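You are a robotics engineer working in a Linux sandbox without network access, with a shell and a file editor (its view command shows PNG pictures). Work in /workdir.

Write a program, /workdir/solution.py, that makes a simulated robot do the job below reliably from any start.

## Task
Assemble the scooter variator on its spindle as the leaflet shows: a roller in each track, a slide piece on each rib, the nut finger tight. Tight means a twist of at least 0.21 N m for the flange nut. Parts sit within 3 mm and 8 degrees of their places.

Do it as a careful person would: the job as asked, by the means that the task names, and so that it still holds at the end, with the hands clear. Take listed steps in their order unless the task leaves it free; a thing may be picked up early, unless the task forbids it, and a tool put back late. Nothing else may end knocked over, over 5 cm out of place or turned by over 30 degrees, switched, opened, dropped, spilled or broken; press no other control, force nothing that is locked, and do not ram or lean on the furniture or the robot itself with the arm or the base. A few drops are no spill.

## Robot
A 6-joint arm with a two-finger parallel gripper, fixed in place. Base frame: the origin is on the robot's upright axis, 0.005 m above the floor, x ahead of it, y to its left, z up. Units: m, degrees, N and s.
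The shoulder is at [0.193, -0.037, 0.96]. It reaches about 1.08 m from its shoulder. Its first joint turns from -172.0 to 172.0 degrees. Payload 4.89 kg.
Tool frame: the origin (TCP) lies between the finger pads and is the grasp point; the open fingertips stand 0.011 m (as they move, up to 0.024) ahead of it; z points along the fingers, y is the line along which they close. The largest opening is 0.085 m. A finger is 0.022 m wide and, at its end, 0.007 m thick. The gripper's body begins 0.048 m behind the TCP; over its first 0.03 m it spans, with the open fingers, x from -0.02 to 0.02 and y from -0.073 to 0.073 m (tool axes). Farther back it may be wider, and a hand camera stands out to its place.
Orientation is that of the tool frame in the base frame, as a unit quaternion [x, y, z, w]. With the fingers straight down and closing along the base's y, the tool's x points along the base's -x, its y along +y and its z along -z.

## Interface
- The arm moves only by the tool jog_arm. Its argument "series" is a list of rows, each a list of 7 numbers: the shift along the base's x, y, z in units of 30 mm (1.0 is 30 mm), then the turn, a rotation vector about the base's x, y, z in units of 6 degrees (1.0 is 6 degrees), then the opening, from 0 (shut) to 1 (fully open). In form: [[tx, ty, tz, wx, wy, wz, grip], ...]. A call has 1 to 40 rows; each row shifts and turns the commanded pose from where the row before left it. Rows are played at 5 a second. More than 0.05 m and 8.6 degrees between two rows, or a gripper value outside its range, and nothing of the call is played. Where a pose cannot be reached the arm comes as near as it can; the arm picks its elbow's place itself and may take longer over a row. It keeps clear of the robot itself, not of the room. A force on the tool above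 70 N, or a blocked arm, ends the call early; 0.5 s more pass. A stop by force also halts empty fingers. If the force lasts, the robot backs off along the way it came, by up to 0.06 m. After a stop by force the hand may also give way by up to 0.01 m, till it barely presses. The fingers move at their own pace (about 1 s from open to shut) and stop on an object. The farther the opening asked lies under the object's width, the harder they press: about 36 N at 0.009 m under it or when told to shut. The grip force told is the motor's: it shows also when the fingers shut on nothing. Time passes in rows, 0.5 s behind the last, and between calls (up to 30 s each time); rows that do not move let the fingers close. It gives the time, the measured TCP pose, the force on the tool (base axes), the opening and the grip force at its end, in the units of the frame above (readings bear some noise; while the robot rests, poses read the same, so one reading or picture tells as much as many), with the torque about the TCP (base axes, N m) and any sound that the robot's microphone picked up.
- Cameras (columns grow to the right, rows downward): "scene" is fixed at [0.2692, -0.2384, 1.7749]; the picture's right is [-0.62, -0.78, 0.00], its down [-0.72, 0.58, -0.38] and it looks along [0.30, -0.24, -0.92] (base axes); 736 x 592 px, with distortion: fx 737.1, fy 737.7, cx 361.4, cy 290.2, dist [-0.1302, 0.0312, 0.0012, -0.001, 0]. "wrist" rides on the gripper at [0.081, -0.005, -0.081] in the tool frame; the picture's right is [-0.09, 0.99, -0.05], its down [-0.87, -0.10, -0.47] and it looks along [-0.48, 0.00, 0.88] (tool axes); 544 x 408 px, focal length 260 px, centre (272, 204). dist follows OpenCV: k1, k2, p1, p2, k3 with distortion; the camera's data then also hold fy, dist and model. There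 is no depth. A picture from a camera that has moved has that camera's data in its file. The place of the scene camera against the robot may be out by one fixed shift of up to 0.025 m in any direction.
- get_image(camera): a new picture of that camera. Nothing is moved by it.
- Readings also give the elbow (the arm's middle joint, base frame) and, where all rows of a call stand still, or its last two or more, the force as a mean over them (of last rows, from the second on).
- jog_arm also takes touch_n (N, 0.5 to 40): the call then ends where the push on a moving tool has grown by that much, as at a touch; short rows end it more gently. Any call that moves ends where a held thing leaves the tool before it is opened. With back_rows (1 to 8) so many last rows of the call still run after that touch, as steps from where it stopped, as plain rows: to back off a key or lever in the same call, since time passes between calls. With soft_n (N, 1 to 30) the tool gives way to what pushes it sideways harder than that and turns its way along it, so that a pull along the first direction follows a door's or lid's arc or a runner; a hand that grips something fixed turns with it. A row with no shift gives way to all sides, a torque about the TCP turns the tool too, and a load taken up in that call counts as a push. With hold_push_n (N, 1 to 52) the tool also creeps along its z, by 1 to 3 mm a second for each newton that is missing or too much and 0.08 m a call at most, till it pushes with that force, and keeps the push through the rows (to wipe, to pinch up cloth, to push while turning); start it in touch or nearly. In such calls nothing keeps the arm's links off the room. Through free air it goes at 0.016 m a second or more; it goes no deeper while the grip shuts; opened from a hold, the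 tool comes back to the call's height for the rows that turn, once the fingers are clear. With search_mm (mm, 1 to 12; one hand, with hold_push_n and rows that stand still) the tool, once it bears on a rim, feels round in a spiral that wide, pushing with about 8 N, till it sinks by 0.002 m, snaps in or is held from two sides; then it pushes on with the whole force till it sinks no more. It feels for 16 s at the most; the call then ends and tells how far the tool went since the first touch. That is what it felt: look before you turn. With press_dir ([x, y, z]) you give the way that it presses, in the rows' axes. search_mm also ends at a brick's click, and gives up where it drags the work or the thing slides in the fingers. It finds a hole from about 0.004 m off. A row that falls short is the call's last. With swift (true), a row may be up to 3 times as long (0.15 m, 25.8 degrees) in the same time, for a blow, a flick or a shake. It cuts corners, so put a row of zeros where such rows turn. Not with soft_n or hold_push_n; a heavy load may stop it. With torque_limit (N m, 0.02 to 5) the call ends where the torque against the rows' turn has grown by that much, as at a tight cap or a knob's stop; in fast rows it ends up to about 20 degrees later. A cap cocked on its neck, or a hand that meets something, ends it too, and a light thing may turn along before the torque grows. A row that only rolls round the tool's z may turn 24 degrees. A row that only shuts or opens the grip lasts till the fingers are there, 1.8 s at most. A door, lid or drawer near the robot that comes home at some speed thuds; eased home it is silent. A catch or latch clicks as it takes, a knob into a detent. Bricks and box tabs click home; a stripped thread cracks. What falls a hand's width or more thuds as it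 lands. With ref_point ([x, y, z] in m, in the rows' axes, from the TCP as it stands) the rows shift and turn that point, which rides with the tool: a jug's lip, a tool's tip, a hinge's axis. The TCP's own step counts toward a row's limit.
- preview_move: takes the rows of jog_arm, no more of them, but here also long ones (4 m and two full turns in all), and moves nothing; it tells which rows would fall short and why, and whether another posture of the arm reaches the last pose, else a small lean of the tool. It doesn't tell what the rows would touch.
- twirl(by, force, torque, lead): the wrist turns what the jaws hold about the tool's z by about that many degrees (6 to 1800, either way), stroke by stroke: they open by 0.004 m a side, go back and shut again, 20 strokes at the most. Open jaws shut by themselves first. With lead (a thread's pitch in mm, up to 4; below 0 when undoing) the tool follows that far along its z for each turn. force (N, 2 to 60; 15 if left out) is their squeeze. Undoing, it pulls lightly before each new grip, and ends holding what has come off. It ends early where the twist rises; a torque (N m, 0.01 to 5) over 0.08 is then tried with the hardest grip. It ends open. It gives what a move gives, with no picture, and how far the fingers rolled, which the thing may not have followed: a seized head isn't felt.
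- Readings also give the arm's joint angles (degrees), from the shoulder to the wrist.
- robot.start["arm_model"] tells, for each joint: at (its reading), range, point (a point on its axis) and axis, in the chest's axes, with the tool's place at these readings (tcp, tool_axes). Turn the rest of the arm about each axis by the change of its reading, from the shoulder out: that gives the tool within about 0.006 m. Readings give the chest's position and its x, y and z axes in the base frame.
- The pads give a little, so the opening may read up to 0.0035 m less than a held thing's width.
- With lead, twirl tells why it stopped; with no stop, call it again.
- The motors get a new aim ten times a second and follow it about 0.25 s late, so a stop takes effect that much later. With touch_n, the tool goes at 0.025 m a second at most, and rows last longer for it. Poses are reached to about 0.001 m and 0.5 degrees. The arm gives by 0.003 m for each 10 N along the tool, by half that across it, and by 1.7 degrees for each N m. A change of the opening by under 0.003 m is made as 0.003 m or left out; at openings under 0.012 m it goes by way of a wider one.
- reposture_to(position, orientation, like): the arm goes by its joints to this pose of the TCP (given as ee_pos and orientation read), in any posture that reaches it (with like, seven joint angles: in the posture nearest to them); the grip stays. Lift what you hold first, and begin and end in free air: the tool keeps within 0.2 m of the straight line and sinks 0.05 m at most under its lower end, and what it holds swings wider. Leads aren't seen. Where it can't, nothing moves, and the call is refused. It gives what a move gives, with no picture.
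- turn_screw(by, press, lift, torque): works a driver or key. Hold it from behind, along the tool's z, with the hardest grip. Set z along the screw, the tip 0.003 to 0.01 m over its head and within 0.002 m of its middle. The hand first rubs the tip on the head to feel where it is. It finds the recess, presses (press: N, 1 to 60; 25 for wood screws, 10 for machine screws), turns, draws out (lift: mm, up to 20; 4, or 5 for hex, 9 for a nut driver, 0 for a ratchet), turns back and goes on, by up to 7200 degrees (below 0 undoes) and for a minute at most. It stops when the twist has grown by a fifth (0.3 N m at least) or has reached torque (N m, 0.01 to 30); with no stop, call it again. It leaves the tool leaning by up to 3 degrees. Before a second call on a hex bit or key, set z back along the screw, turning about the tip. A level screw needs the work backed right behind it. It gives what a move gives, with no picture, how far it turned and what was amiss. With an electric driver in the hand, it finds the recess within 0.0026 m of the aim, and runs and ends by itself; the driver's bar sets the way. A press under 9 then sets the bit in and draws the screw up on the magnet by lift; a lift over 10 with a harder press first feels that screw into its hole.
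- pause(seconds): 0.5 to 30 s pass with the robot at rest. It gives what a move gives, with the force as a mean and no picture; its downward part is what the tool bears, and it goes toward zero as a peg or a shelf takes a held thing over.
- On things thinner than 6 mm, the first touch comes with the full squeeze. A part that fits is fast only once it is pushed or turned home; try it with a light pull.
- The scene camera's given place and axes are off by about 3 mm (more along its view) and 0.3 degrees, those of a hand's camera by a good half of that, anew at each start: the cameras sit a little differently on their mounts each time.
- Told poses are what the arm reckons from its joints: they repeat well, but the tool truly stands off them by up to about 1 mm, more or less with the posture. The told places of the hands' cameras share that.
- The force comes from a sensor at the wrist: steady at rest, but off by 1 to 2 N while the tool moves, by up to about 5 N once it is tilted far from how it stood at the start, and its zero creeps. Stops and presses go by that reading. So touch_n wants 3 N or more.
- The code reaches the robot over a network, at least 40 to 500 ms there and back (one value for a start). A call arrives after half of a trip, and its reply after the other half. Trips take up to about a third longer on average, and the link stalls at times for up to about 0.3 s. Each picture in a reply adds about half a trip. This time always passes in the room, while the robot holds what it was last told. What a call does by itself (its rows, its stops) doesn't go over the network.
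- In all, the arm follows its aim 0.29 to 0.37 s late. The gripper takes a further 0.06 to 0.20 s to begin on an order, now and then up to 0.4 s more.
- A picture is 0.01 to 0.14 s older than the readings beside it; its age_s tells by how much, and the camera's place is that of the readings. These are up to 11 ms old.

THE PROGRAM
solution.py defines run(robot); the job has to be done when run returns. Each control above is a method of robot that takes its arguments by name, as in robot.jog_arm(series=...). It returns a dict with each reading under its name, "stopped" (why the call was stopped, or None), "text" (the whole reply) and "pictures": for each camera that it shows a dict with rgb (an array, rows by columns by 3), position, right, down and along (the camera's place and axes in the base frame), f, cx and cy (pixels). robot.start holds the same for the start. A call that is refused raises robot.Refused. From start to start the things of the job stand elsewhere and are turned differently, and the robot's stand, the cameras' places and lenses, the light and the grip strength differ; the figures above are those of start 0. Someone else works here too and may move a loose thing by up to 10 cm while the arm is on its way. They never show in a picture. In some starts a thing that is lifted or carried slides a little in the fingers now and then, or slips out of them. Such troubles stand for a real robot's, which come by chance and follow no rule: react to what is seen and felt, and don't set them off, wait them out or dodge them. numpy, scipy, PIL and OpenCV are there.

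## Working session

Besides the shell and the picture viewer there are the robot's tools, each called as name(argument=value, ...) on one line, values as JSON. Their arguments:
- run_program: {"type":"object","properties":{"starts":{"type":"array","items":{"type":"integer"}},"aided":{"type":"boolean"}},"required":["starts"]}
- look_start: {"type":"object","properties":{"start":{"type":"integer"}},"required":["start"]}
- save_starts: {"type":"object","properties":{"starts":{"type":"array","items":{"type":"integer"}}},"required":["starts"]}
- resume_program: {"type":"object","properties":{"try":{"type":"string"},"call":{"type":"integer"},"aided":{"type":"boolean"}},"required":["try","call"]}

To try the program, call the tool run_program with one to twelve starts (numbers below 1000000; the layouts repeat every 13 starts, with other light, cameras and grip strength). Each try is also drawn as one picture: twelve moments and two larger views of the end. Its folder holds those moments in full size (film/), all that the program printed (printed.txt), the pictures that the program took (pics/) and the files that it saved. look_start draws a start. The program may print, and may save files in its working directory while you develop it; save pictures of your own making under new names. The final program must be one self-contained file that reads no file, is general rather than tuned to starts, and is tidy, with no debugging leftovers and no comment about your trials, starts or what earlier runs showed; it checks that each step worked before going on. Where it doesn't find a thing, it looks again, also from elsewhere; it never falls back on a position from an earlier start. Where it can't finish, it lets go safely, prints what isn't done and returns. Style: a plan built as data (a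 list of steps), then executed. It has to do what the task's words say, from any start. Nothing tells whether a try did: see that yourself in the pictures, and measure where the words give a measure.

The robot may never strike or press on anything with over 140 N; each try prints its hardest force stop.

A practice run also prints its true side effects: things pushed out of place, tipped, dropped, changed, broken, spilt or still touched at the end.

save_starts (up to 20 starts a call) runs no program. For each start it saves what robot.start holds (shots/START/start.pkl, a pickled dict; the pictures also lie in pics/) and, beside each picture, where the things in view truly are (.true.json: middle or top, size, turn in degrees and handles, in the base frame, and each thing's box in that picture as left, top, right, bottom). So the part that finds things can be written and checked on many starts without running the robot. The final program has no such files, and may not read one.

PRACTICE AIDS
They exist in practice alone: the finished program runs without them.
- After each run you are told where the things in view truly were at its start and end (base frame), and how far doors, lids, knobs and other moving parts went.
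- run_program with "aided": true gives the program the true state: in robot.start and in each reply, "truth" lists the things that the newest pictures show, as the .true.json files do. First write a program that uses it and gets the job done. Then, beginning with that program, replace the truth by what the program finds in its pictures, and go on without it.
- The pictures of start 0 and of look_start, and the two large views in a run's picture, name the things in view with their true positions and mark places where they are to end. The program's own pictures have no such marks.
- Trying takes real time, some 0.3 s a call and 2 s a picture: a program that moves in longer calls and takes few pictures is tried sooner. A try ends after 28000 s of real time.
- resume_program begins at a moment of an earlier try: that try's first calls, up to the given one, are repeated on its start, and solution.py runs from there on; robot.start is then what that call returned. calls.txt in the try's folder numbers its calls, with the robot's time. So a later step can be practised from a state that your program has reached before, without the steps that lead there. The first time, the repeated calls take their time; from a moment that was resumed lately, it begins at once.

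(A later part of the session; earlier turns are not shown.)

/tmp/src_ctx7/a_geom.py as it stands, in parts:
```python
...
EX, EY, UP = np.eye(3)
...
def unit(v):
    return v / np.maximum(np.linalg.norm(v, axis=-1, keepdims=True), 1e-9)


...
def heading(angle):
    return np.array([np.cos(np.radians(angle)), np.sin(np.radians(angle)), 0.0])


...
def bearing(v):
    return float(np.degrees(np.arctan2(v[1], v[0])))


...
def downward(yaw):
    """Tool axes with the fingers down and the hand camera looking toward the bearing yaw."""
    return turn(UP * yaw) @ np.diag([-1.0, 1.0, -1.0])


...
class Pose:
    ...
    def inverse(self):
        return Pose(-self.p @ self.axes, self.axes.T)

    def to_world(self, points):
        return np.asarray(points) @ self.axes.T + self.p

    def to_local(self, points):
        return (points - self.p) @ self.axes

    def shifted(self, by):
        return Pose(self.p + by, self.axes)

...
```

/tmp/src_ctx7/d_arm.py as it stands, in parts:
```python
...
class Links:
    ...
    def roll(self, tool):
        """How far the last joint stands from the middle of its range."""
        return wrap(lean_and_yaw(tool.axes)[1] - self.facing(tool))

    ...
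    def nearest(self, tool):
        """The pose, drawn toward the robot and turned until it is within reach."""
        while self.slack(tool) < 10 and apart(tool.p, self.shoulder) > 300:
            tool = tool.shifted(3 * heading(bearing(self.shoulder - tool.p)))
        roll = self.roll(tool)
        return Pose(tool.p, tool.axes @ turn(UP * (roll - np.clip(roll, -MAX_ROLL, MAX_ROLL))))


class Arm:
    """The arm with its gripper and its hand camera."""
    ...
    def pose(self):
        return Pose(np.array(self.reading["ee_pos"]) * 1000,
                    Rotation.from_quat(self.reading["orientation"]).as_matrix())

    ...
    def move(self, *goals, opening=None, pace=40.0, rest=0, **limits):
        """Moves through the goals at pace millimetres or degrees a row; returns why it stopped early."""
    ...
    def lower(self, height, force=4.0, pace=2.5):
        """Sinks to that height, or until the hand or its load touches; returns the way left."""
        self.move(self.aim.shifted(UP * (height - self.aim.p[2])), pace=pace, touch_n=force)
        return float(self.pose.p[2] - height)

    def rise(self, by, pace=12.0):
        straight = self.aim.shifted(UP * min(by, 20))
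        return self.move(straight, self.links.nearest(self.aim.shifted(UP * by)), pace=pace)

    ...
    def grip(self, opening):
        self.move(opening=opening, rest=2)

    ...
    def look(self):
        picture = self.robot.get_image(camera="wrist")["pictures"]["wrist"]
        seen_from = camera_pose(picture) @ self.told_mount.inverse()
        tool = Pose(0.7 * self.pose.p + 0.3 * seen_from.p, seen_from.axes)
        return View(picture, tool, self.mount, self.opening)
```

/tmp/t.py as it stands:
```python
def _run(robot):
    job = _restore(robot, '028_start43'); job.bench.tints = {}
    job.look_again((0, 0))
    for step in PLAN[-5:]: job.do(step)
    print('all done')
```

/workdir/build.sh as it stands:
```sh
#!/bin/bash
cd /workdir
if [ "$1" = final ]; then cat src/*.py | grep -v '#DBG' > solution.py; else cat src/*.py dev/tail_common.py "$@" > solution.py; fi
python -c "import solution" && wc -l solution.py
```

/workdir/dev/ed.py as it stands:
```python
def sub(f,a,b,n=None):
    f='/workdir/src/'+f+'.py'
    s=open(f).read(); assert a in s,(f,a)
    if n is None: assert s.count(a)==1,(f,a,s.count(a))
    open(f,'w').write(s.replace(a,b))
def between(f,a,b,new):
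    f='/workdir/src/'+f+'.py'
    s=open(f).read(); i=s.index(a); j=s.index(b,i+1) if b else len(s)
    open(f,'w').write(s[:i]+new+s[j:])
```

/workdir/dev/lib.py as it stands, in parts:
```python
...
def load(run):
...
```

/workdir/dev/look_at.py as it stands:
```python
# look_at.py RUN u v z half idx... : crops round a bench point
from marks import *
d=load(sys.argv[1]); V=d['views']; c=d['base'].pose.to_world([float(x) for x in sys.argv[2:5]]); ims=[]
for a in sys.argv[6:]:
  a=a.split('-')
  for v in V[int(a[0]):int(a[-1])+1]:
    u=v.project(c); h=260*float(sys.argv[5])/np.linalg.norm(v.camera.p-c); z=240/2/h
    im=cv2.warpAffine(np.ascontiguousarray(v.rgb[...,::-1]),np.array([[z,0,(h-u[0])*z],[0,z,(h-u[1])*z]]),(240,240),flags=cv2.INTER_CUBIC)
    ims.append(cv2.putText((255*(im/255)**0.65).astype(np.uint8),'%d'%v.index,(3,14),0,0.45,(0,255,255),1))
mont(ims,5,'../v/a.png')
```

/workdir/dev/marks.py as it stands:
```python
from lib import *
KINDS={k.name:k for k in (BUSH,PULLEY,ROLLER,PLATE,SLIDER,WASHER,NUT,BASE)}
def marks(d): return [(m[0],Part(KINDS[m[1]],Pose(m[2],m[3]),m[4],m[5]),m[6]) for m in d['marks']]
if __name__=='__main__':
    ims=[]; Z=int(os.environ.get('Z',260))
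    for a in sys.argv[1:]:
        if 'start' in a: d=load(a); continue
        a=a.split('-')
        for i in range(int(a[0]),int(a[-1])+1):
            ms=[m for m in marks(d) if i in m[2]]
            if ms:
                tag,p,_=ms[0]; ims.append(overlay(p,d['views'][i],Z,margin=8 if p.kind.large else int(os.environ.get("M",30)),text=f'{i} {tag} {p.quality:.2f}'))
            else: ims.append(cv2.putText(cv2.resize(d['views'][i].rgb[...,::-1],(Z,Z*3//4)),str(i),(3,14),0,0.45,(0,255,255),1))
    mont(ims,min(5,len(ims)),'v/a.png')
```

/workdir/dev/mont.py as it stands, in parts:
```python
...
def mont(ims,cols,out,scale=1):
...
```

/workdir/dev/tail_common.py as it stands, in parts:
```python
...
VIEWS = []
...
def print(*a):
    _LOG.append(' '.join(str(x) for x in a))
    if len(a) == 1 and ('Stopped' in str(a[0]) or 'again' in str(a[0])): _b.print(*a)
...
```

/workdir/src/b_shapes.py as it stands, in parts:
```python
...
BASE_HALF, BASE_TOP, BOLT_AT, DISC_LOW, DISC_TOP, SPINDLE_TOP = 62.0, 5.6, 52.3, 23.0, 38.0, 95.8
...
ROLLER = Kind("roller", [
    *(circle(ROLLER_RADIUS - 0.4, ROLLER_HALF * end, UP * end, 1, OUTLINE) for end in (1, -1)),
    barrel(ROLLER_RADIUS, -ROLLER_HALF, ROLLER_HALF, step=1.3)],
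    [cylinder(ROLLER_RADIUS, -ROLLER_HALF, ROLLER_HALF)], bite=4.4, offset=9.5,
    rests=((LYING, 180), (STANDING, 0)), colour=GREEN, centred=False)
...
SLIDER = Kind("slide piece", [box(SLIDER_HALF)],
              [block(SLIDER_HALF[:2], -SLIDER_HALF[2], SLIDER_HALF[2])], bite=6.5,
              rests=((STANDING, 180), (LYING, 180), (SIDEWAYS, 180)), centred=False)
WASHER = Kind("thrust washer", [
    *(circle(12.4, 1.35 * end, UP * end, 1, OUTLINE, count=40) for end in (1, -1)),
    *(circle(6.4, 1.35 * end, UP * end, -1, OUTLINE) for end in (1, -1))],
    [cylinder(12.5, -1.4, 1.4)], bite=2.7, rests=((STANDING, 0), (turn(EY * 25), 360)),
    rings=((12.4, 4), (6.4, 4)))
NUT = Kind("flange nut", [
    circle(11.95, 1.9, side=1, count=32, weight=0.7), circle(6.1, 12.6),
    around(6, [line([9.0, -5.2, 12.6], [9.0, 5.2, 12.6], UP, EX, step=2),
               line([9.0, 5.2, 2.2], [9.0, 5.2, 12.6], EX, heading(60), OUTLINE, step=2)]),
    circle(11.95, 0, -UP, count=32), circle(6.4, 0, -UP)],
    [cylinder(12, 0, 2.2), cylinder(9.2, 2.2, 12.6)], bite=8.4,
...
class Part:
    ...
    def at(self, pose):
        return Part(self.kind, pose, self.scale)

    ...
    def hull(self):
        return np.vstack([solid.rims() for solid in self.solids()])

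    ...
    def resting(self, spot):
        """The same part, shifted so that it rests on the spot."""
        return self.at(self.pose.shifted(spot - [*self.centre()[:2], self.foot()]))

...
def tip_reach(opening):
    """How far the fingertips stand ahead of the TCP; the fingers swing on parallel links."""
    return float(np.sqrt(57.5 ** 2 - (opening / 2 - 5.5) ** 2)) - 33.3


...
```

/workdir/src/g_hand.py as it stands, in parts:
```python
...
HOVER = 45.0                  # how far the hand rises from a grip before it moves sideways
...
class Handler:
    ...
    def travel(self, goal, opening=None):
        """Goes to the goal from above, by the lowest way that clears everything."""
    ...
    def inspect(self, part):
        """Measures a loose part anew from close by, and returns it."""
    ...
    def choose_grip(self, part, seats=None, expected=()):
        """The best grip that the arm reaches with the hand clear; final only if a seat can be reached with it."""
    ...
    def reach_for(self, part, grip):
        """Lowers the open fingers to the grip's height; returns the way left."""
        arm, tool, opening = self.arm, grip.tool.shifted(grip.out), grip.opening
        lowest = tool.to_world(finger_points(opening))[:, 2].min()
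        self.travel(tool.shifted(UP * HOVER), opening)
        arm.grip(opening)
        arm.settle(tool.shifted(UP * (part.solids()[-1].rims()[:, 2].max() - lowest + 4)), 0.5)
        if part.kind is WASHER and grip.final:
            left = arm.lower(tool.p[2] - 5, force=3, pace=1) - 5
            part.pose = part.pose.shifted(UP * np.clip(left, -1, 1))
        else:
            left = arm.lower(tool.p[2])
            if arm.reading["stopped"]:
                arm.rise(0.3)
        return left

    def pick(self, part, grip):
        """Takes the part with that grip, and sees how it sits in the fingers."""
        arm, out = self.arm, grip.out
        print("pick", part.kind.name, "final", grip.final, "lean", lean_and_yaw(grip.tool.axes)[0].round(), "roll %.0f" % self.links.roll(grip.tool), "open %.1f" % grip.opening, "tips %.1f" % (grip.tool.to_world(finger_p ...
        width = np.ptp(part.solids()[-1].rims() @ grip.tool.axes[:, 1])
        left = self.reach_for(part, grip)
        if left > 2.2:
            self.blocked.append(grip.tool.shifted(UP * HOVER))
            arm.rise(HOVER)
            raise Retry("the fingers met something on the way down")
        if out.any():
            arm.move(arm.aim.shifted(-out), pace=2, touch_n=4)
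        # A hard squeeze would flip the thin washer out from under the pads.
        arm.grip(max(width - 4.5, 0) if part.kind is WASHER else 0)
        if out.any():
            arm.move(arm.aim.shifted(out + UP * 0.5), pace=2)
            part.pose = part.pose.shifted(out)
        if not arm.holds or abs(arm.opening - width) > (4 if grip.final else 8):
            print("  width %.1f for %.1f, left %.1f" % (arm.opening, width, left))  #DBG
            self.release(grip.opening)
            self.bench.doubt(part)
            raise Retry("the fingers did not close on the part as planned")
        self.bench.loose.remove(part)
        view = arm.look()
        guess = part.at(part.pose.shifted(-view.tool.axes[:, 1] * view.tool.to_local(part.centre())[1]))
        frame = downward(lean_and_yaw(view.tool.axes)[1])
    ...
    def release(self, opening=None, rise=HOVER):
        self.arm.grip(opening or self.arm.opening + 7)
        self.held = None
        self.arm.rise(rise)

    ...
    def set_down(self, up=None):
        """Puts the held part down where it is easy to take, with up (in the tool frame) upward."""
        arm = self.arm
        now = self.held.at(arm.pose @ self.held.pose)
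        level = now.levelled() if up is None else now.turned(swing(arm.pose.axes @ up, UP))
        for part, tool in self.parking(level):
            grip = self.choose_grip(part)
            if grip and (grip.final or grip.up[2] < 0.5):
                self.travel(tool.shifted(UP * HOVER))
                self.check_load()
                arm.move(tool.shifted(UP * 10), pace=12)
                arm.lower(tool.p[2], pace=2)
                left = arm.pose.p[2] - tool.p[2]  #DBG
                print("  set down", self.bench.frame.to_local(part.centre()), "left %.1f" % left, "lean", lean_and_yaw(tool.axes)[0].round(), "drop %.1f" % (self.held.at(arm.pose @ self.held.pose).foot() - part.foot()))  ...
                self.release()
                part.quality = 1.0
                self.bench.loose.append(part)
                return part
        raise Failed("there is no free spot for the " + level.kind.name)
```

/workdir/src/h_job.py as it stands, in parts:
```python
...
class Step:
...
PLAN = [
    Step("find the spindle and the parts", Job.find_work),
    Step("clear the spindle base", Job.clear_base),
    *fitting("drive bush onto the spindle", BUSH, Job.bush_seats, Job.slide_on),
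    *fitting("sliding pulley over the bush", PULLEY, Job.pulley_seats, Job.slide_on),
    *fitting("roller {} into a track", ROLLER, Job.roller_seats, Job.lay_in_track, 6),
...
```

View /workdir/v/a.png

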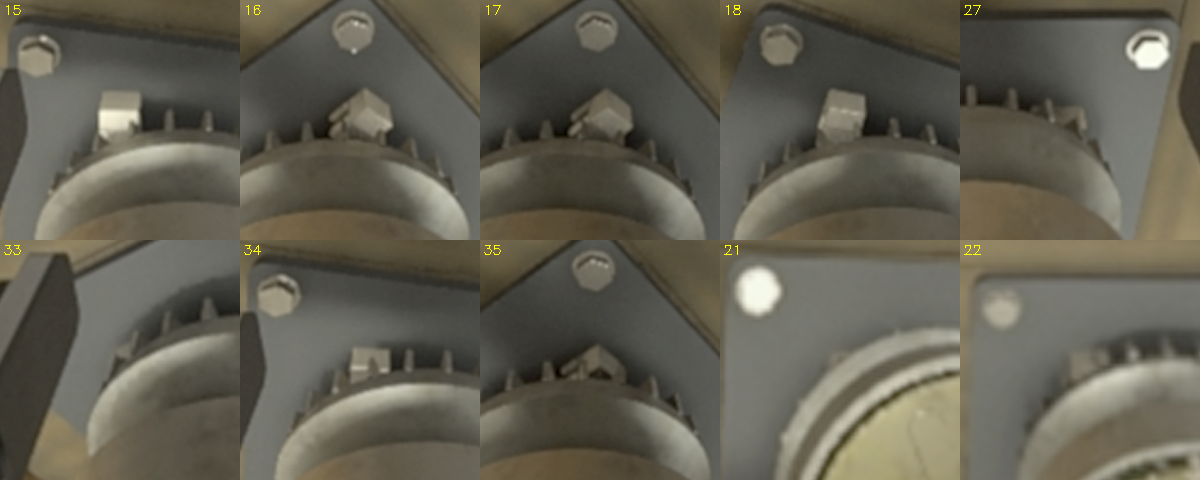

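```bash
cd /workdir/dev; cat > /tmp/e.py <<'E'
from ed import *
sub('g_hand','''            arm.move(arm.aim.shifted(-out), pace=2, touch_n=4)
''','''            outside = arm.aim.p
            arm.move(arm.aim.shifted(-out - 3 * unit(out)), pace=1, touch_n=3)
            out = (outside - arm.aim.p) * [1, 1, 0]
            print("  went in", out, grip.out, arm.reading["stopped"])  #DBG
''')
E
python - < /tmp/e.py; cd ..; echo "ATTEMPTS = 2" >> /tmp/t.py; ./build.sh dev/tail_resume.py /tmp/t.py
```

```text
2226 solution.py
```

resume_program(try="028_start43", call=552, aided=true)

```text
start 43: the program ran to its end; ended at 1130 s after 90 calls; force stops 0; side effects: none; picture: runs/032_start43/film.png
truly, at the start (base frame, m): steel drive bush middle [0.62, 0.098, 0.758], turned 99.0 degrees; sliding pulley middle [0.633, 0.399, 0.761], turned -140.0 degrees; green roller middle [0.725, 0.079, 0.759], turned 56.0 degrees; green roller middle [0.77, 0.165, 0.759], turned 6.0 degrees; green roller middle [0.925, 0.156, 0.749], turned -106.0 degrees; green roller middle [0.855, -0.004, 0.747], turned 150.0 degrees; green roller middle [0.619, 0.181, 0.749], turned -61.0 degrees; green roller middle [0.833, 0.33, 0.755], turned -138.0 degrees; gold ramp plate middle [0.88, 0.399, 0.748], turned -92.0 degrees; white slide piece middle [0.685, 0.208, 0.749], turned -70.0 degrees; white slide piece middle [0.853, 0.27, 0.755], turned -30.0 degrees; white slide piece middle [0.696, 0.244, 0.749], turned 109.0 degrees; black thrust washer middle [0.751, 0.038, 0.754], turned -99.0 degrees; flange nut middle [0.686, 0.305, 0.747], turned -3.0 degrees
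truly, at the end (base frame, m): sliding pulley middle [0.796, 0.269, 0.801], turned 145.0 degrees; green roller middle [0.778, 0.282, 0.801], turned 149.0 degrees; green roller middle [0.817, 0.279, 0.801], turned 26.0 degrees; green roller middle [0.799, 0.291, 0.8], turned 85.0 degrees; gold ramp plate middle [0.796, 0.27, 0.822], turned -95.0 degrees; white slide piece middle [0.812, 0.235, 0.82], turned -65.0 degrees; white slide piece middle [0.758, 0.272, 0.82], turned 176.0 degrees; black thrust washer middle [0.751, 0.038, 0.754], turned -99.0 degrees; flange nut middle [0.686, 0.305, 0.747], turned -3.0 degrees
slide piece 3 onto a rib: the fingers did not close on the part as planned; trying again
slide piece 3 onto a rib: the slide piece is not where it was seen; trying again
 run
    _run(robot)
    ~~~~^^^^^^^
  File "solution.py", line 2224, in _run
    for step in PLAN[-5:]: job.do(step)
                           ~~~~~~^^^^^^
  File "solution.py", line 2098, in do
    raise Failed(f"{ATTEMPTS} attempts came to nothing")
<run_path>.Failed: 2 attempts came to nothing
```

```bash
cd /workdir; ./build.sh; r=$(ls -d runs/*_start43 | tail -1); echo $r; grep -v -E "^ +(pulley|plate)" $r/log.txt | sed 's/np.float64//g' | head -32 | cut -c1-170
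```

```text
2204 solution.py
runs/032_start43
stock [('slide ', (0.44))] 3 of 3
  search seat again  piece [6, 7] q 0.41 [-33.04  19.72  78.44] tilt 2
  under disc [(0.32), (0.33), (0.68), (0.69)]
inspect slide piece [17, 18] q 0.66 moved [-0.03  0.16  0.02] foot 5.5 lean 5.6 tilt 84
  slot [ 0.01 -0.   -0.   -0.  ] [17, 18]
  not level 0.59
pick slide piece final False lean [ 13. -11.   0.] roll 46 open 29.0 tips 7.3 OUT
  went in [ -7.77 -12.97   0.  ] [ -6.13 -10.47   0.  ] None
  width 0.0 for 21.0, left 0.5
slide piece 3 onto a rib: the fingers did not close on the part as planned; trying again
stock [('slide ', (0.44))] 3 of 3
  search seat again  piece [25, 26] q 0.40 [-33.14  19.52  78.82] tilt 4
  under disc [(0.26), (0.28), (0.3), (0.3)]
inspect slide piece [36, 37] q 0.40 moved [4.18 5.77 2.1 ] foot -0.5 lean 0.9 tilt 1
slide piece 3 onto a rib: the slide piece is not where it was seen; trying again
Traceback (most recent call last):
  File "solution.py", line 2186, in run
    _run(robot)
    ~~~~^^^^^^^
  File "solution.py", line 2224, in _run
    for step in PLAN[-5:]: job.do(step)
                           ~~~~~~^^^^^^
  File "solution.py", line 2098, in do
    raise Failed(f"{ATTEMPTS} attempts came to nothing")
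<run_path>.Failed: 2 attempts came to nothing

real 232 s, cpu 126 s
```

```bash
cd /workdir/dev; python look_at.py 032_start43 27 -35 11 35 16 17 34 35 21; cat > /tmp/t2.py <<'E'
_grip = Arm.grip
def _g(self, opening):
    if opening == 0:
        self.look(); print('before', len(VIEWS) - 1, [t['centre'] for t in self.reading['truth'] if 'slide' in t['name']], self.pose.p, self.reading['ft_force'])
    _grip(self, opening)
    if opening == 0: self.look()
Arm.grip = _g
E
cd ..; sed -i 's/-out - 3 \* unit(out)/-out - 7 * unit(out)/' src/g_hand.py;  ./build.sh dev/tail_resume.py /tmp/t.py /tmp/t2.py
```

```text
2233 solution.py
```

View /workdir/v/a.png

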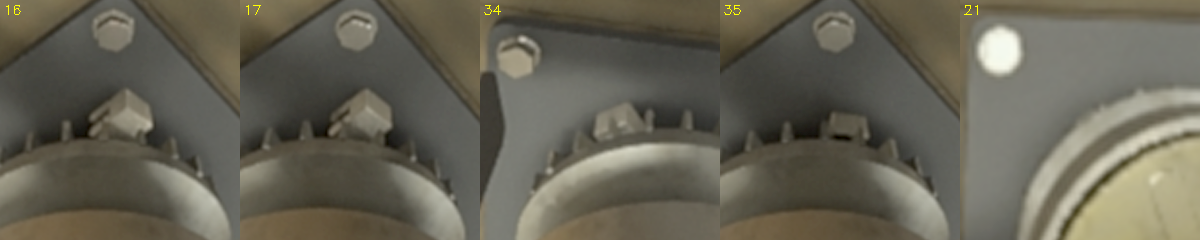

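```bash
cd /workdir/dev; cat > /tmp/e.py <<'E'
from ed import *
sub('g_hand','''            left = arm.lower(tool.p[2])
            if arm.reading["stopped"]:''','''            deeper = 2 * grip.out.any()
            left = arm.lower(tool.p[2] - deeper) - deeper
            if arm.reading["stopped"]:''')
E
python - < /tmp/e.py; cd ..; echo "ATTEMPTS = 1" >> /tmp/t2.py; ./build.sh dev/tail_resume.py /tmp/t.py /tmp/t2.py
```

```text
2235 solution.py
```

resume_program(try="028_start43", call=552, aided=true)

```text
start 43: the program ran to its end; ended at 949 s after 18 calls; force stops 0; side effects: the hand isn't clear of va ramp; picture: runs/033_start43/film.png
truly, at the start (base frame, m): steel drive bush middle [0.62, 0.098, 0.758], turned 99.0 degrees; sliding pulley middle [0.633, 0.399, 0.761], turned -140.0 degrees; green roller middle [0.725, 0.079, 0.759], turned 56.0 degrees; green roller middle [0.77, 0.165, 0.759], turned 6.0 degrees; green roller middle [0.925, 0.156, 0.749], turned -106.0 degrees; green roller middle [0.855, -0.004, 0.747], turned 150.0 degrees; green roller middle [0.619, 0.181, 0.749], turned -61.0 degrees; green roller middle [0.833, 0.33, 0.755], turned -138.0 degrees; gold ramp plate middle [0.88, 0.399, 0.748], turned -92.0 degrees; white slide piece middle [0.685, 0.208, 0.749], turned -70.0 degrees; white slide piece middle [0.853, 0.27, 0.755], turned -30.0 degrees; white slide piece middle [0.696, 0.244, 0.749], turned 109.0 degrees; black thrust washer middle [0.751, 0.038, 0.754], turned -99.0 degrees; flange nut middle [0.686, 0.305, 0.747], turned -3.0 degrees
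truly, at the end (base frame, m): sliding pulley middle [0.796, 0.269, 0.801], turned 145.0 degrees; green roller middle [0.778, 0.282, 0.801], turned 149.0 degrees; green roller middle [0.817, 0.279, 0.801], turned 26.0 degrees; green roller middle [0.799, 0.291, 0.8], turned 85.0 degrees; gold ramp plate middle [0.796, 0.27, 0.822], turned -95.0 degrees; white slide piece middle [0.759, 0.244, 0.752], turned -85.0 degrees; white slide piece middle [0.758, 0.272, 0.82], turned 176.0 degrees; black thrust washer middle [0.751, 0.038, 0.754], turned -99.0 degrees; flange nut middle [0.686, 0.305, 0.747], turned -3.0 degrees; scooter variator leaflet middle [1.064, 0.206, 0.864], turned -94.0 degrees
slide piece 3 onto a rib: the slide piece is not where it was seen; trying again
 run
    _run(robot)
    ~~~~^^^^^^^
  File "solution.py", line 2225, in _run
    for step in PLAN[-5:]: job.do(step)
                           ~~~~~~^^^^^^
  File "solution.py", line 2099, in do
    raise Failed(f"{ATTEMPTS} attempts came to nothing")
<run_path>.Failed: 1 attempts came to nothing
```

```bash
cd /workdir; ./build.sh; r=$(ls -d runs/*_start43 | tail -1); echo $r; grep -v -E "^ +(pulley|plate)" $r/log.txt | sed 's/np.float64//g' | head -32 | cut -c1-170
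```

```text
2205 solution.py
runs/033_start43
stock [('slide ', (0.5))] 3 of 3
inspect slide piece [6, 7] q 0.32 moved [-4.62  3.08  1.19] foot 3.2 lean 6.5 tilt 7
slide piece 3 onto a rib: the slide piece is not where it was seen; trying again
Traceback (most recent call last):
  File "solution.py", line 2187, in run
    _run(robot)
    ~~~~^^^^^^^
  File "solution.py", line 2225, in _run
    for step in PLAN[-5:]: job.do(step)
                           ~~~~~~^^^^^^
  File "solution.py", line 2099, in do
    raise Failed(f"{ATTEMPTS} attempts came to nothing")
<run_path>.Failed: 1 attempts came to nothing

real 50 s, cpu 31 s
```

```bash
cd /workdir; sed -i "s/    job.look_again((0, 0))/    job.look_again((0, 0)); job.bench.loose = [p for p in job.bench.loose if p.kind is not SLIDER]/" /tmp/t.py; ./build.sh dev/tail_resume.py /tmp/t.py /tmp/t2.py
```

```text
2235 solution.py
```

resume_program(try="028_start43", call=552, aided=true)

```text
start 43: the program ran to its end; ended at 1028 s after 52 calls; force stops 0; side effects: the hand isn't clear of va sheave; picture: runs/034_start43/film.png
truly, at the start (base frame, m): steel drive bush middle [0.62, 0.098, 0.758], turned 99.0 degrees; sliding pulley middle [0.633, 0.399, 0.761], turned -140.0 degrees; green roller middle [0.725, 0.079, 0.759], turned 56.0 degrees; green roller middle [0.77, 0.165, 0.759], turned 6.0 degrees; green roller middle [0.925, 0.156, 0.749], turned -106.0 degrees; green roller middle [0.855, -0.004, 0.747], turned 150.0 degrees; green roller middle [0.619, 0.181, 0.749], turned -61.0 degrees; green roller middle [0.833, 0.33, 0.755], turned -138.0 degrees; gold ramp plate middle [0.88, 0.399, 0.748], turned -92.0 degrees; white slide piece middle [0.685, 0.208, 0.749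], turned -70.0 degrees; white slide piece middle [0.853, 0.27, 0.755], turned -30.0 degrees; white slide piece middle [0.696, 0.244, 0.749], turned 109.0 degrees; black thrust washer middle [0.751, 0.038, 0.754], turned -99.0 degrees; flange nut middle [0.686, 0.305, 0.747], turned -3.0 degrees
truly, at the end (base frame, m): sliding pulley middle [0.796, 0.269, 0.801], turned 145.0 degrees; green roller middle [0.778, 0.282, 0.801], turned 149.0 degrees; green roller middle [0.776, 0.26, 0.801], turned -157.0 degrees; green roller middle [0.817, 0.279, 0.801], turned 26.0 degrees; green roller middle [0.794, 0.247, 0.801], turned -95.0 degrees; green roller middle [0.799, 0.291, 0.8], turned 85.0 degrees; gold ramp plate middle [0.796, 0.27, 0.822], turned -95.0 degrees; white slide piece middle [0.759, 0.244, 0.752], turned -85.0 degrees; white slide piece middle [0.812, 0.235, 0.82], turned -65.0 degrees; white slide piece middle [0.758, 0.272, 0.82], turned 176.0 degrees; flange nut middle [0.686, 0.305, 0.747], turned -3.0 degrees; scooter variator leaflet middle [1.064, 0.206, 0.864], turned -94.0 degrees
slide piece 3 onto a rib: the fingers did not close on the part as planned; trying again
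 run
    _run(robot)
    ~~~~^^^^^^^
  File "solution.py", line 2225, in _run
    for step in PLAN[-5:]: job.do(step)
                           ~~~~~~^^^^^^
  File "solution.py", line 2099, in do
    raise Failed(f"{ATTEMPTS} attempts came to nothing")
<run_path>.Failed: 1 attempts came to nothing
```

```bash
cd /workdir; ./build.sh; r=$(ls -d runs/*_start43 | tail -1); echo $r; grep -v -E "^ +(pulley|plate)" $r/log.txt | sed 's/np.float64//g' | head -40 | cut -c1-170
```

```text
2205 solution.py
runs/034_start43
stock [('slide ', (0.49))] 3 of 3
  search seat again  piece [6, 7] q 0.39 [-32.13  20.07  77.43] tilt 4
  under disc [(0.25), (0.25), (0.67), (0.67)]
inspect slide piece [17, 18] q 0.64 moved [-0.04  0.1  -0.16] foot 5.6 lean 6.3 tilt 84
  slot [ 0.01 -0.   -0.   -0.  ] [17, 18]
  not level 0.57
pick slide piece final False lean [ 13. -11.   0.] roll 46 open 29.0 tips 7.4 OUT
  went in [-1.78 -1.93 -0.  ] [ -6.14 -10.47   0.  ] stopped in row 5: the force on the tool changed by as much as was asked; the commanded pose now lies on the row's lin
before 19 [[0.759, 0.244, 0.752], [0.812, 0.235, 0.82], [0.758, 0.272, 0.82]] [741.4 220.2 770.3] [0.1, -0.2, -0.3]
  width 10.4 for 21.0, left -1.2
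slide piece 3 onto a rib: the fingers did not close on the part as planned; trying again
Traceback (most recent call last):
  File "solution.py", line 2187, in run
    _run(robot)
    ~~~~^^^^^^^
  File "solution.py", line 2225, in _run
    for step in PLAN[-5:]: job.do(step)
                           ~~~~~~^^^^^^
  File "solution.py", line 2099, in do
    raise Failed(f"{ATTEMPTS} attempts came to nothing")
<run_path>.Failed: 1 attempts came to nothing

real 116 s, cpu 67 s
```

```bash
cd /workdir/dev; cat > /tmp/e.py <<'E'
from ed import *
sub('g_hand','''            deeper = 2 * grip.out.any()
            left = arm.lower(tool.p[2] - deeper) - deeper
''','''            left = arm.lower(tool.p[2])
''')
between('g_hand','''        if out.any():
            outside''','        if not arm.holds or abs(arm.opening - width)','''        if grip.out.any():
            self.draw_out(part, grip.out)
        else:
            # A hard squeeze would flip the thin washer out from under the pads.
            arm.grip(max(width - 4.5, 0) if part.kind is WASHER else 0)
''')
sub('g_hand','arm, out = self.arm, grip.out','arm = self.arm')
sub('g_hand','int(out.any())','int(grip.out.any())')
sub('g_hand','''    def pick(self, part, grip):''','''    def draw_out(self, part, out):
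        """Feels its way under the disc as far as the fingers go, shuts them and comes back with the part."""
        arm, outside = self.arm, self.arm.aim
        arm.move(outside.shifted(-out - 7 * unit(out)), pace=1, touch_n=3)
        inside = arm.aim.shifted(0.5 * unit(out))
        print("  went in", outside.p - inside.p, out, arm.reading["stopped"])  #DBG
        arm.move(inside.shifted(-UP), pace=1, touch_n=3)
        arm.grip(0)
        arm.move(inside, outside, pace=1, touch_n=15)
        part.pose = part.pose.shifted(arm.aim.p - inside.p + UP)

    def pick(self, part, grip):''')
E
python - < /tmp/e.py; cd ..; ./build.sh dev/tail_resume.py /tmp/t.py /tmp/t2.py
```

```text
2240 solution.py
```

resume_program(try="028_start43", call=552, aided=true)

```text
start 43: the program ran to its end; ended at 1029 s after 53 calls; force stops 0; side effects: the hand isn't clear of va sheave; picture: runs/035_start43/film.png
truly, at the start (base frame, m): steel drive bush middle [0.62, 0.098, 0.758], turned 99.0 degrees; sliding pulley middle [0.633, 0.399, 0.761], turned -140.0 degrees; green roller middle [0.725, 0.079, 0.759], turned 56.0 degrees; green roller middle [0.77, 0.165, 0.759], turned 6.0 degrees; green roller middle [0.925, 0.156, 0.749], turned -106.0 degrees; green roller middle [0.855, -0.004, 0.747], turned 150.0 degrees; green roller middle [0.619, 0.181, 0.749], turned -61.0 degrees; green roller middle [0.833, 0.33, 0.755], turned -138.0 degrees; gold ramp plate middle [0.88, 0.399, 0.748], turned -92.0 degrees; white slide piece middle [0.685, 0.208, 0.749], turned -70.0 degrees; white slide piece middle [0.853, 0.27, 0.755], turned -30.0 degrees; white slide piece middle [0.696, 0.244, 0.749], turned 109.0 degrees; black thrust washer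 middle [0.751, 0.038, 0.754], turned -99.0 degrees; flange nut middle [0.686, 0.305, 0.747], turned -3.0 degrees
truly, at the end (base frame, m): sliding pulley middle [0.796, 0.269, 0.801], turned 145.0 degrees; green roller middle [0.778, 0.282, 0.801], turned 149.0 degrees; green roller middle [0.776, 0.26, 0.801], turned -157.0 degrees; green roller middle [0.817, 0.279, 0.801], turned 26.0 degrees; green roller middle [0.794, 0.247, 0.801], turned -95.0 degrees; green roller middle [0.799, 0.291, 0.8], turned 85.0 degrees; gold ramp plate middle [0.796, 0.27, 0.822], turned -95.0 degrees; white slide piece middle [0.767, 0.251, 0.752], turned -80.0 degrees; white slide piece middle [0.812, 0.235, 0.82], turned -65.0 degrees; white slide piece middle [0.758, 0.272, 0.82], turned 176.0 degrees; black thrust washer middle [0.751, 0.038, 0.754], turned -99.0 degrees; flange nut middle [0.686, 0.305, 0.747], turned -3.0 degrees; scooter variator leaflet middle [1.064, 0.206, 0.864], turned -94.0 degrees
slide piece 3 onto a rib: the fingers did not close on the part as planned; trying again
 run
    _run(robot)
    ~~~~^^^^^^^
  File "solution.py", line 2230, in _run
    for step in PLAN[-5:]: job.do(step)
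                           ~~~~~~^^^^^^
  File "solution.py", line 2104, in do
    raise Failed(f"{ATTEMPTS} attempts came to nothing")
<run_path>.Failed: 1 attempts came to nothing
```

```bash
cd /workdir; ./build.sh; r=$(ls -d runs/*_start43 | tail -1); echo $r; grep -v -E "^ +(pulley|plate)" $r/log.txt | sed 's/np.float64//g' | head -50 | cut -c1-170
```

```text
2210 solution.py
runs/035_start43
stock [('slide ', (0.53))] 3 of 3
  search seat again  piece [6, 7] q 0.39 [-33.08  19.96  78.46] tilt 1
  under disc [(0.25), (0.31), (0.7), (0.71)]
inspect slide piece [17, 18] q 0.65 moved [ 0.09  0.37 -0.15] foot 5.4 lean 6.1 tilt 84
  slot [ 0.01 -0.   -0.   -0.  ] [17, 18]
  not level 0.56
pick slide piece final False lean [ 13. -11.   0.] roll 46 open 28.9 tips 7.4 OUT
  went in [ -7.93 -12.58   0.42] [ -6.13 -10.48   0.  ] stopped in row 19: the force on the tool changed by as much as was asked; the commanded pose now lies on the row's
before 19 [[0.759, 0.244, 0.752], [0.812, 0.235, 0.82], [0.758, 0.272, 0.82]] [748.  231.4 770.5] [-0.3, 0.3, -0.7]
  width 0.0 for 20.9, left 0.4
slide piece 3 onto a rib: the fingers did not close on the part as planned; trying again
Traceback (most recent call last):
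  File "solution.py", line 2192, in run
    _run(robot)
    ~~~~^^^^^^^
  File "solution.py", line 2230, in _run
    for step in PLAN[-5:]: job.do(step)
                           ~~~~~~^^^^^^
  File "solution.py", line 2104, in do
    raise Failed(f"{ATTEMPTS} attempts came to nothing")
<run_path>.Failed: 1 attempts came to nothing

real 121 s, cpu 61 s
```

```bash
cd /workdir/dev; python - <<'E'
from marks import *
d=load('035_start43'); V=d['views']
ims=[cv2.resize((255*(v.rgb[150:300,190:370,::-1]/255)**0.55).astype(np.uint8),None,fx=3.3,fy=3.3,interpolation=cv2.INTER_CUBIC) for v in V[19:21]]
mont(ims,2,'../v/a.png')
p=[m[1] for m in marks(d) if m[0]=='inspect'][0]; t=V[19].tool
print(np.unique(t.to_local(p.hull()).round(1),axis=0), tip_reach(29), tip_reach(20))
E
```

```text
[[-21.1  -1.5  21.8]
 [-19.1  -1.9  31.7]
 [-12.9 -10.   19.8]
 [-11.  -10.4  29.7]
 [ -9.3  10.3  20. ]
 [ -7.3   9.9  29.8]
 [ -1.1   1.8  17.9]
 [  0.9   1.3  27.8]] 23.491284542612703 24.023642591866057
```

View /workdir/v/a.png

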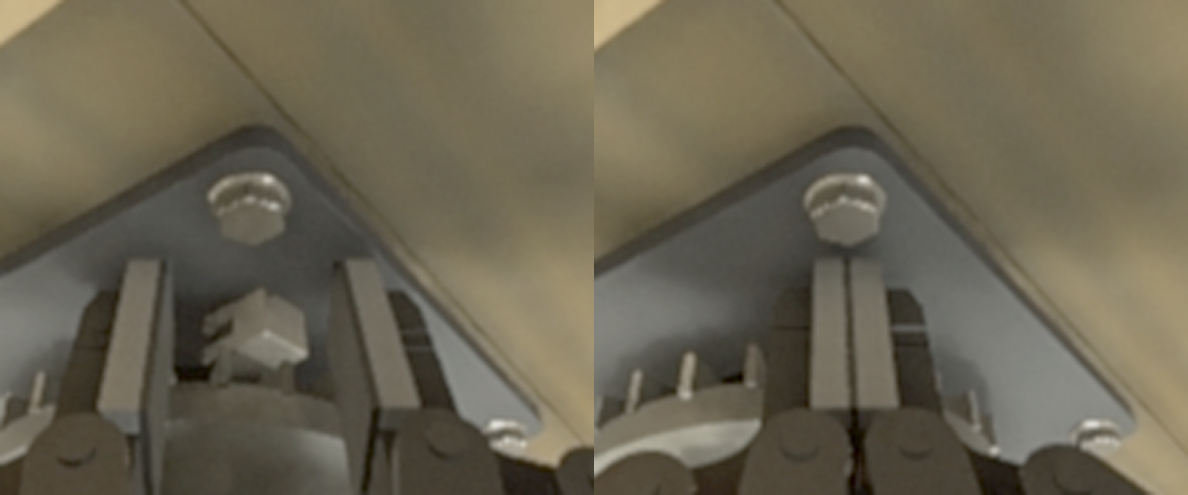

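```bash
cd /workdir; cat > dev/tail_under.py <<'E'
def _tuck(self):
    b, h, arm = self.bench, self.hand, self.arm; rng = np.random.default_rng(int(b.scale * 1e6))
    for kind, a, edge in zip((ROLLER, SLIDER, NUT), rng.permutation([270, 0, 180]) + rng.uniform(-12, 12, 3), (54, 51, 60)):
        pairs = [(p, h.choose_grip(p)) for p in b.loose if p.kind is kind]
        part = next((p for p, g in pairs if g and g.final and g.tool.tilt > 175), None)
        if part is None: continue
        h.pick(part, h.choose_grip(h.inspect(part)))
        out = b.frame.axes @ heading(a); spot = b.frame.to_world((heading(a) * 58 + UP * BASE_TOP) * b.scale)
        yaws = [bearing(out) + 180 * (h.held.pose.p[0] < 0)] if kind is ROLLER else [bearing(out), bearing(out) + 180]
        axes = downward(min(yaws, key=lambda y: abs(arm.links.roll(Pose(spot, downward(y))))))
        if kind is ROLLER: spot = spot - out * 2
        now = h.held.at(Pose([0, 0, 0], axes) @ h.held.pose).resting(spot); tool = arm.links.nearest(now.pose @ h.held.pose.inverse())
        h.travel(tool.shifted(UP * HOVER)); arm.lower(tool.p[2]); h.release(); arm.grip(0)
        push = Pose(b.frame.p + out * 86 + UP * (8.5 + tip_reach(0)), tool.axes)
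        h.travel(push.shifted(UP * HOVER)); arm.lower(push.p[2]); arm.move(push.shifted(out * (edge * b.scale + 11 - 86)), pace=1, touch_n=4); arm.move(push); arm.rise(HOVER)
        print('TUCKED again', kind.name, round(a))
PLAN.insert(2, Step('tuck', _tuck))
E
./build.sh dev/tail_under.py
```

```text
2227 solution.py
```

run_program(starts=[0,1,2,5], aided=true)

```text
start 0: the program ran to its end; ended at 2814 s after 1323 calls; force stops 0; side effects: none; picture: runs/036_start0/film.png
truly, at the start (base frame, m): steel drive bush middle [0.586, -0.378, 0.752], turned -45.0 degrees; sliding pulley middle [0.801, -0.302, 0.754], turned -142.0 degrees; green roller middle [0.57, -0.734, 0.743], turned 92.0 degrees; green roller middle [0.578, -0.439, 0.743], turned -99.0 degrees; green roller middle [0.639, -0.582, 0.743], turned -100.0 degrees; green roller middle [0.735, -0.324, 0.743], turned 19.0 degrees; green roller middle [0.463, -0.705, 0.743], turned 125.0 degrees; green roller middle [0.693, -0.295, 0.743], turned -176.0 degrees; gold ramp plate middle [0.845, -0.398, 0.742], turned -64.0 degrees; white slide piece middle [0.737, -0.534, 0.743], turned 177.0 degrees; white slide piece middle [0.662, -0.313, 0.743], turned 65.0 degrees; white slide piece middle [0.648, -0.281, 0.743], turned -17.0 degrees; black thrust washer middle [0.513, -0.529, 0.748], turned -158.0 degrees; flange nut middle [0.519, -0.37, 0.741], turned -50.0 degrees
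truly, at the end (base frame, m): sliding pulley middle [0.693, -0.441, 0.793], turned -144.0 degrees; gold ramp plate middle [0.692, -0.442, 0.814], turned -25.0 degrees; white slide piece middle [0.73, -0.438, 0.811], turned 6.0 degrees; white slide piece middle [0.672, -0.412, 0.811], turned 125.0 degrees; black thrust washer middle [0.692, -0.441, 0.822], turned -56.0 degrees; flange nut middle [0.692, -0.441, 0.83], turned 16.0 degrees; scooter variator leaflet middle [0.844, -0.647, 0.875], turned -142.0 degrees
roller 4 into a track: the part slipped out of the fingers; trying again
roller 6 into a track: the part slipped out of the fingers; trying again
ramp plate over the ribs: the part slipped out of the fingers; trying again
flange nut on and finger tight: the part slipped out of the fingers; trying again
flange nut on and finger tight: the flange nut did not come to lie the right way up; trying again
flange nut on and finger tight: the flange nut did not come to lie the right way up; trying again
flange nut on and finger tight: the flange nut did not come to lie the right way up; trying again
flange nut on and finger tight: the flange nut did not come to lie the right way up; trying again
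flange nut on and finger tight: the flange nut did not come to lie the right way up; trying again

start 1: the program ran to its end; ended at 1665 s after 920 calls; force stops 0; side effects: none; picture: runs/036_start1/film.png
truly, at the start (base frame, m): steel drive bush middle [0.787, -0.077, 0.764], turned 10.0 degrees; sliding pulley middle [0.686, 0.299, 0.766], turned 136.0 degrees; green roller middle [0.869, 0.126, 0.755], turned 58.0 degrees; green roller middle [0.666, 0.2, 0.755], turned 177.0 degrees; green roller middle [0.698, -0.173, 0.755], turned 112.0 degrees; green roller middle [0.568, 0.05, 0.755], turned -171.0 degrees; green roller middle [0.758, -0.112, 0.755], turned -134.0 degrees; green roller middle [0.843, 0.051, 0.755], turned 169.0 degrees; gold ramp plate middle [0.835, 0.359, 0.754], turned 45.0 degrees; white slide piece middle [0.653, -0.061, 0.765], turned -161.0 degrees; white slide piece middle [0.545, -0.018, 0.755], turned 156.0 degrees; white slide piece middle [0.599, 0.316, 0.755], turned 56.0 degrees; black thrust washer middle [0.695, -0.035, 0.762], turned -109.0 degrees; flange nut middle [0.643, 0.421, 0.753], turned 150.0 degrees
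truly, at the end (base frame, m): steel drive bush middle [0.746, 0.184, 0.801], turned 22.0 degrees; sliding pulley middle [0.745, 0.183, 0.803], turned 141.0 degrees; green roller middle [0.749, 0.204, 0.803], turned -99.0 degrees; green roller middle [0.725, 0.176, 0.803], turned 21.0 degrees; green roller middle [0.729, 0.196, 0.803], turned -38.0 degrees; green roller middle [0.765, 0.191, 0.803], turned -159.0 degrees; green roller middle [0.742, 0.163, 0.803], turned 82.0 degrees; gold ramp plate middle [0.835, 0.359, 0.754], turned 45.0 degrees; white slide piece middle [0.664, -0.034, 0.765], turned -149.0 degrees; white slide piece middle [0.737, 0.136, 0.761], turned -101.0 degrees; white slide piece middle [0.599, 0.316, 0.755], turned 56.0 degrees; black thrust washer middle [0.695, -0.035, 0.762], turned -109.0 degrees; flange nut middle [0.69, 0.194, 0.759], turned 140.0 degrees; scooter variator leaflet middle [0.992, 0.084, 0.878], turned -99.0 degrees
tuck: the part slipped out of the fingers; trying again
roller 6 into a track: no roller is in sight; trying again
roller 6 into a track: no roller is in sight; trying again
roller 6 into a track: no roller is in sight; trying again
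roller 6 into a track: no roller is in sight; trying again
roller 6 into a track: no roller is in sight; trying again
roller 6 into a track: no roller is in sight; trying again
roller 6 into a track: no roller is in sight; trying again
roller 6 into a track: no roller is in sight; trying again
roller 6 into a track: no roller is in sight; trying again
roller 6 into a track: no roller is in sight; trying again
roller 6 into a track: no roller is in sight; trying again
roller 6 into a track: no roller is in sight; trying again
Stopped: 12 attempts came to nothing

start 2: the program ran to its end; ended at 1460 s after 709 calls; force stops 0; side effects: none; picture: runs/036_start2/film.png
truly, at the start (base frame, m): steel drive bush middle [0.663, 0.124, 0.75], turned 86.0 degrees; sliding pulley middle [0.778, 0.23, 0.752], turned -98.0 degrees; green roller middle [0.625, -0.231, 0.741], turned -143.0 degrees; green roller middle [0.642, 0.048, 0.741], turned -15.0 degrees; green roller middle [0.68, -0.232, 0.741], turned 162.0 degrees; green roller middle [0.873, 0.18, 0.742], turned -7.0 degrees; green roller middle [0.771, -0.173, 0.751], turned -173.0 degrees; green roller middle [0.922, 0.081, 0.741], turned 170.0 degrees; gold ramp plate middle [0.899, 0.18, 0.74], turned -94.0 degrees; white slide piece middle [0.953, 0.17, 0.741], turned -68.0 degrees; white slide piece middle [0.775, 0.096, 0.747], turned -124.0 degrees; white slide piece middle [0.779, -0.095, 0.751], turned -69.0 degrees; black thrust washer middle [0.72, -0.155, 0.746], turned -93.0 degrees; flange nut middle [0.7, 0.259, 0.739], turned 42.0 degrees
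truly, at the end (base frame, m): steel drive bush middle [0.81, 0.044, 0.789], turned 83.0 degrees; sliding pulley middle [0.81, 0.044, 0.792], turned -104.0 degrees; green roller middle [0.625, -0.231, 0.741], turned -143.0 degrees; green roller middle [0.789, 0.038, 0.792], turned -164.0 degrees; green roller middle [0.805, 0.023, 0.792], turned 76.0 degrees; green roller middle [0.794, 0.06, 0.792], turned 136.0 degrees; green roller middle [0.825, 0.029, 0.792], turned 136.0 degrees; green roller middle [0.815, 0.065, 0.793], turned 14.0 degrees; gold ramp plate middle [0.899, 0.18, 0.74], turned -94.0 degrees; white slide piece middle [0.789, -0.003, 0.747], turned -112.0 degrees; white slide piece middle [0.726, 0.143, 0.741], turned -123.0 degrees; white slide piece middle [0.779, -0.095, 0.751], turned -69.0 degrees; black thrust washer middle [0.72, -0.155, 0.746], turned -93.0 degrees; flange nut middle [0.757, 0.049, 0.745], turned 24.0 degrees; scooter variator leaflet middle [1.037, -0.067, 0.864], turned -107.0 degrees
roller 5 into a track: the part does not sit in its seat; trying again
roller 5 into a track: the fingers met something on the way down; trying again
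roller 5 into a track: the roller lies where the fingers cannot take it; trying again
roller 5 into a track: the roller lies where the fingers cannot take it; trying again
roller 5 into a track: the roller lies where the fingers cannot take it; trying again
roller 5 into a track: the roller lies where the fingers cannot take it; trying again
roller 5 into a track: the roller lies where the fingers cannot take it; trying again
roller 5 into a track: the roller lies where the fingers cannot take it; trying again
roller 5 into a track: the roller lies where the fingers cannot take it; trying again
roller 5 into a track: the roller lies where the fingers cannot take it; trying again
roller 5 into a track: the roller lies where the fingers cannot take it; trying again
roller 5 into a track: the roller lies where the fingers cannot take it; trying again
Stopped: 12 attempts came to nothing

start 5: the program ran to its end; ended at 1472 s after 828 calls; force stops 0; side effects: none; picture: runs/036_start5/film.png
truly, at the start (base frame, m): steel drive bush middle [0.72, 0.281, 0.751], turned -45.0 degrees; sliding pulley middle [0.784, 0.385, 0.753], turned -64.0 degrees; green roller middle [0.848, 0.114, 0.742], turned 0.0 degrees; green roller middle [0.804, 0.148, 0.742], turned 11.0 degrees; green roller middle [0.945, -0.092, 0.742], turned 176.0 degrees; green roller middle [0.942, 0.216, 0.747], turned 133.0 degrees; green roller middle [0.976, -0.026, 0.742], turned 4.0 degrees; green roller middle [0.825, 0.027, 0.752], turned 23.0 degrees; gold ramp plate middle [0.959, 0.374, 0.741], turned -95.0 degrees; white slide piece middle [0.794, 0.196, 0.742], turned 25.0 degrees; white slide piece middle [0.716, 0.192, 0.742], turned -86.0 degrees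; white slide piece middle [0.811, 0.07, 0.752], turned 38.0 degrees; black thrust washer middle [0.875, 0.041, 0.747], turned -117.0 degrees; flange nut middle [0.855, 0.3, 0.74], turned 28.0 degrees
truly, at the end (base frame, m): sliding pulley middle [0.888, 0.203, 0.792], turned -96.0 degrees; gold ramp plate middle [0.888, 0.202, 0.813], turned -96.0 degrees; white slide piece middle [0.91, 0.232, 0.81], turned 55.0 degrees; white slide piece middle [0.851, 0.206, 0.81], turned 174.0 degrees; white slide piece middle [0.903, 0.169, 0.81], turned -66.0 degrees; black thrust washer middle [0.887, 0.202, 0.821], turned -101.0 degrees; flange nut middle [0.888, 0.202, 0.828], turned -100.0 degrees; scooter variator leaflet middle [1.153, 0.121, 0.862], turned -87.0 degrees
roller 2 into a track: the fingers did not close on the part as planned; trying again
roller 4 into a track: the part slipped out of the fingers; trying again
ramp plate over the ribs: the part slipped out of the fingers; trying again
slide piece 3 onto a rib: the slide piece lies where the fingers cannot take it; trying again
```

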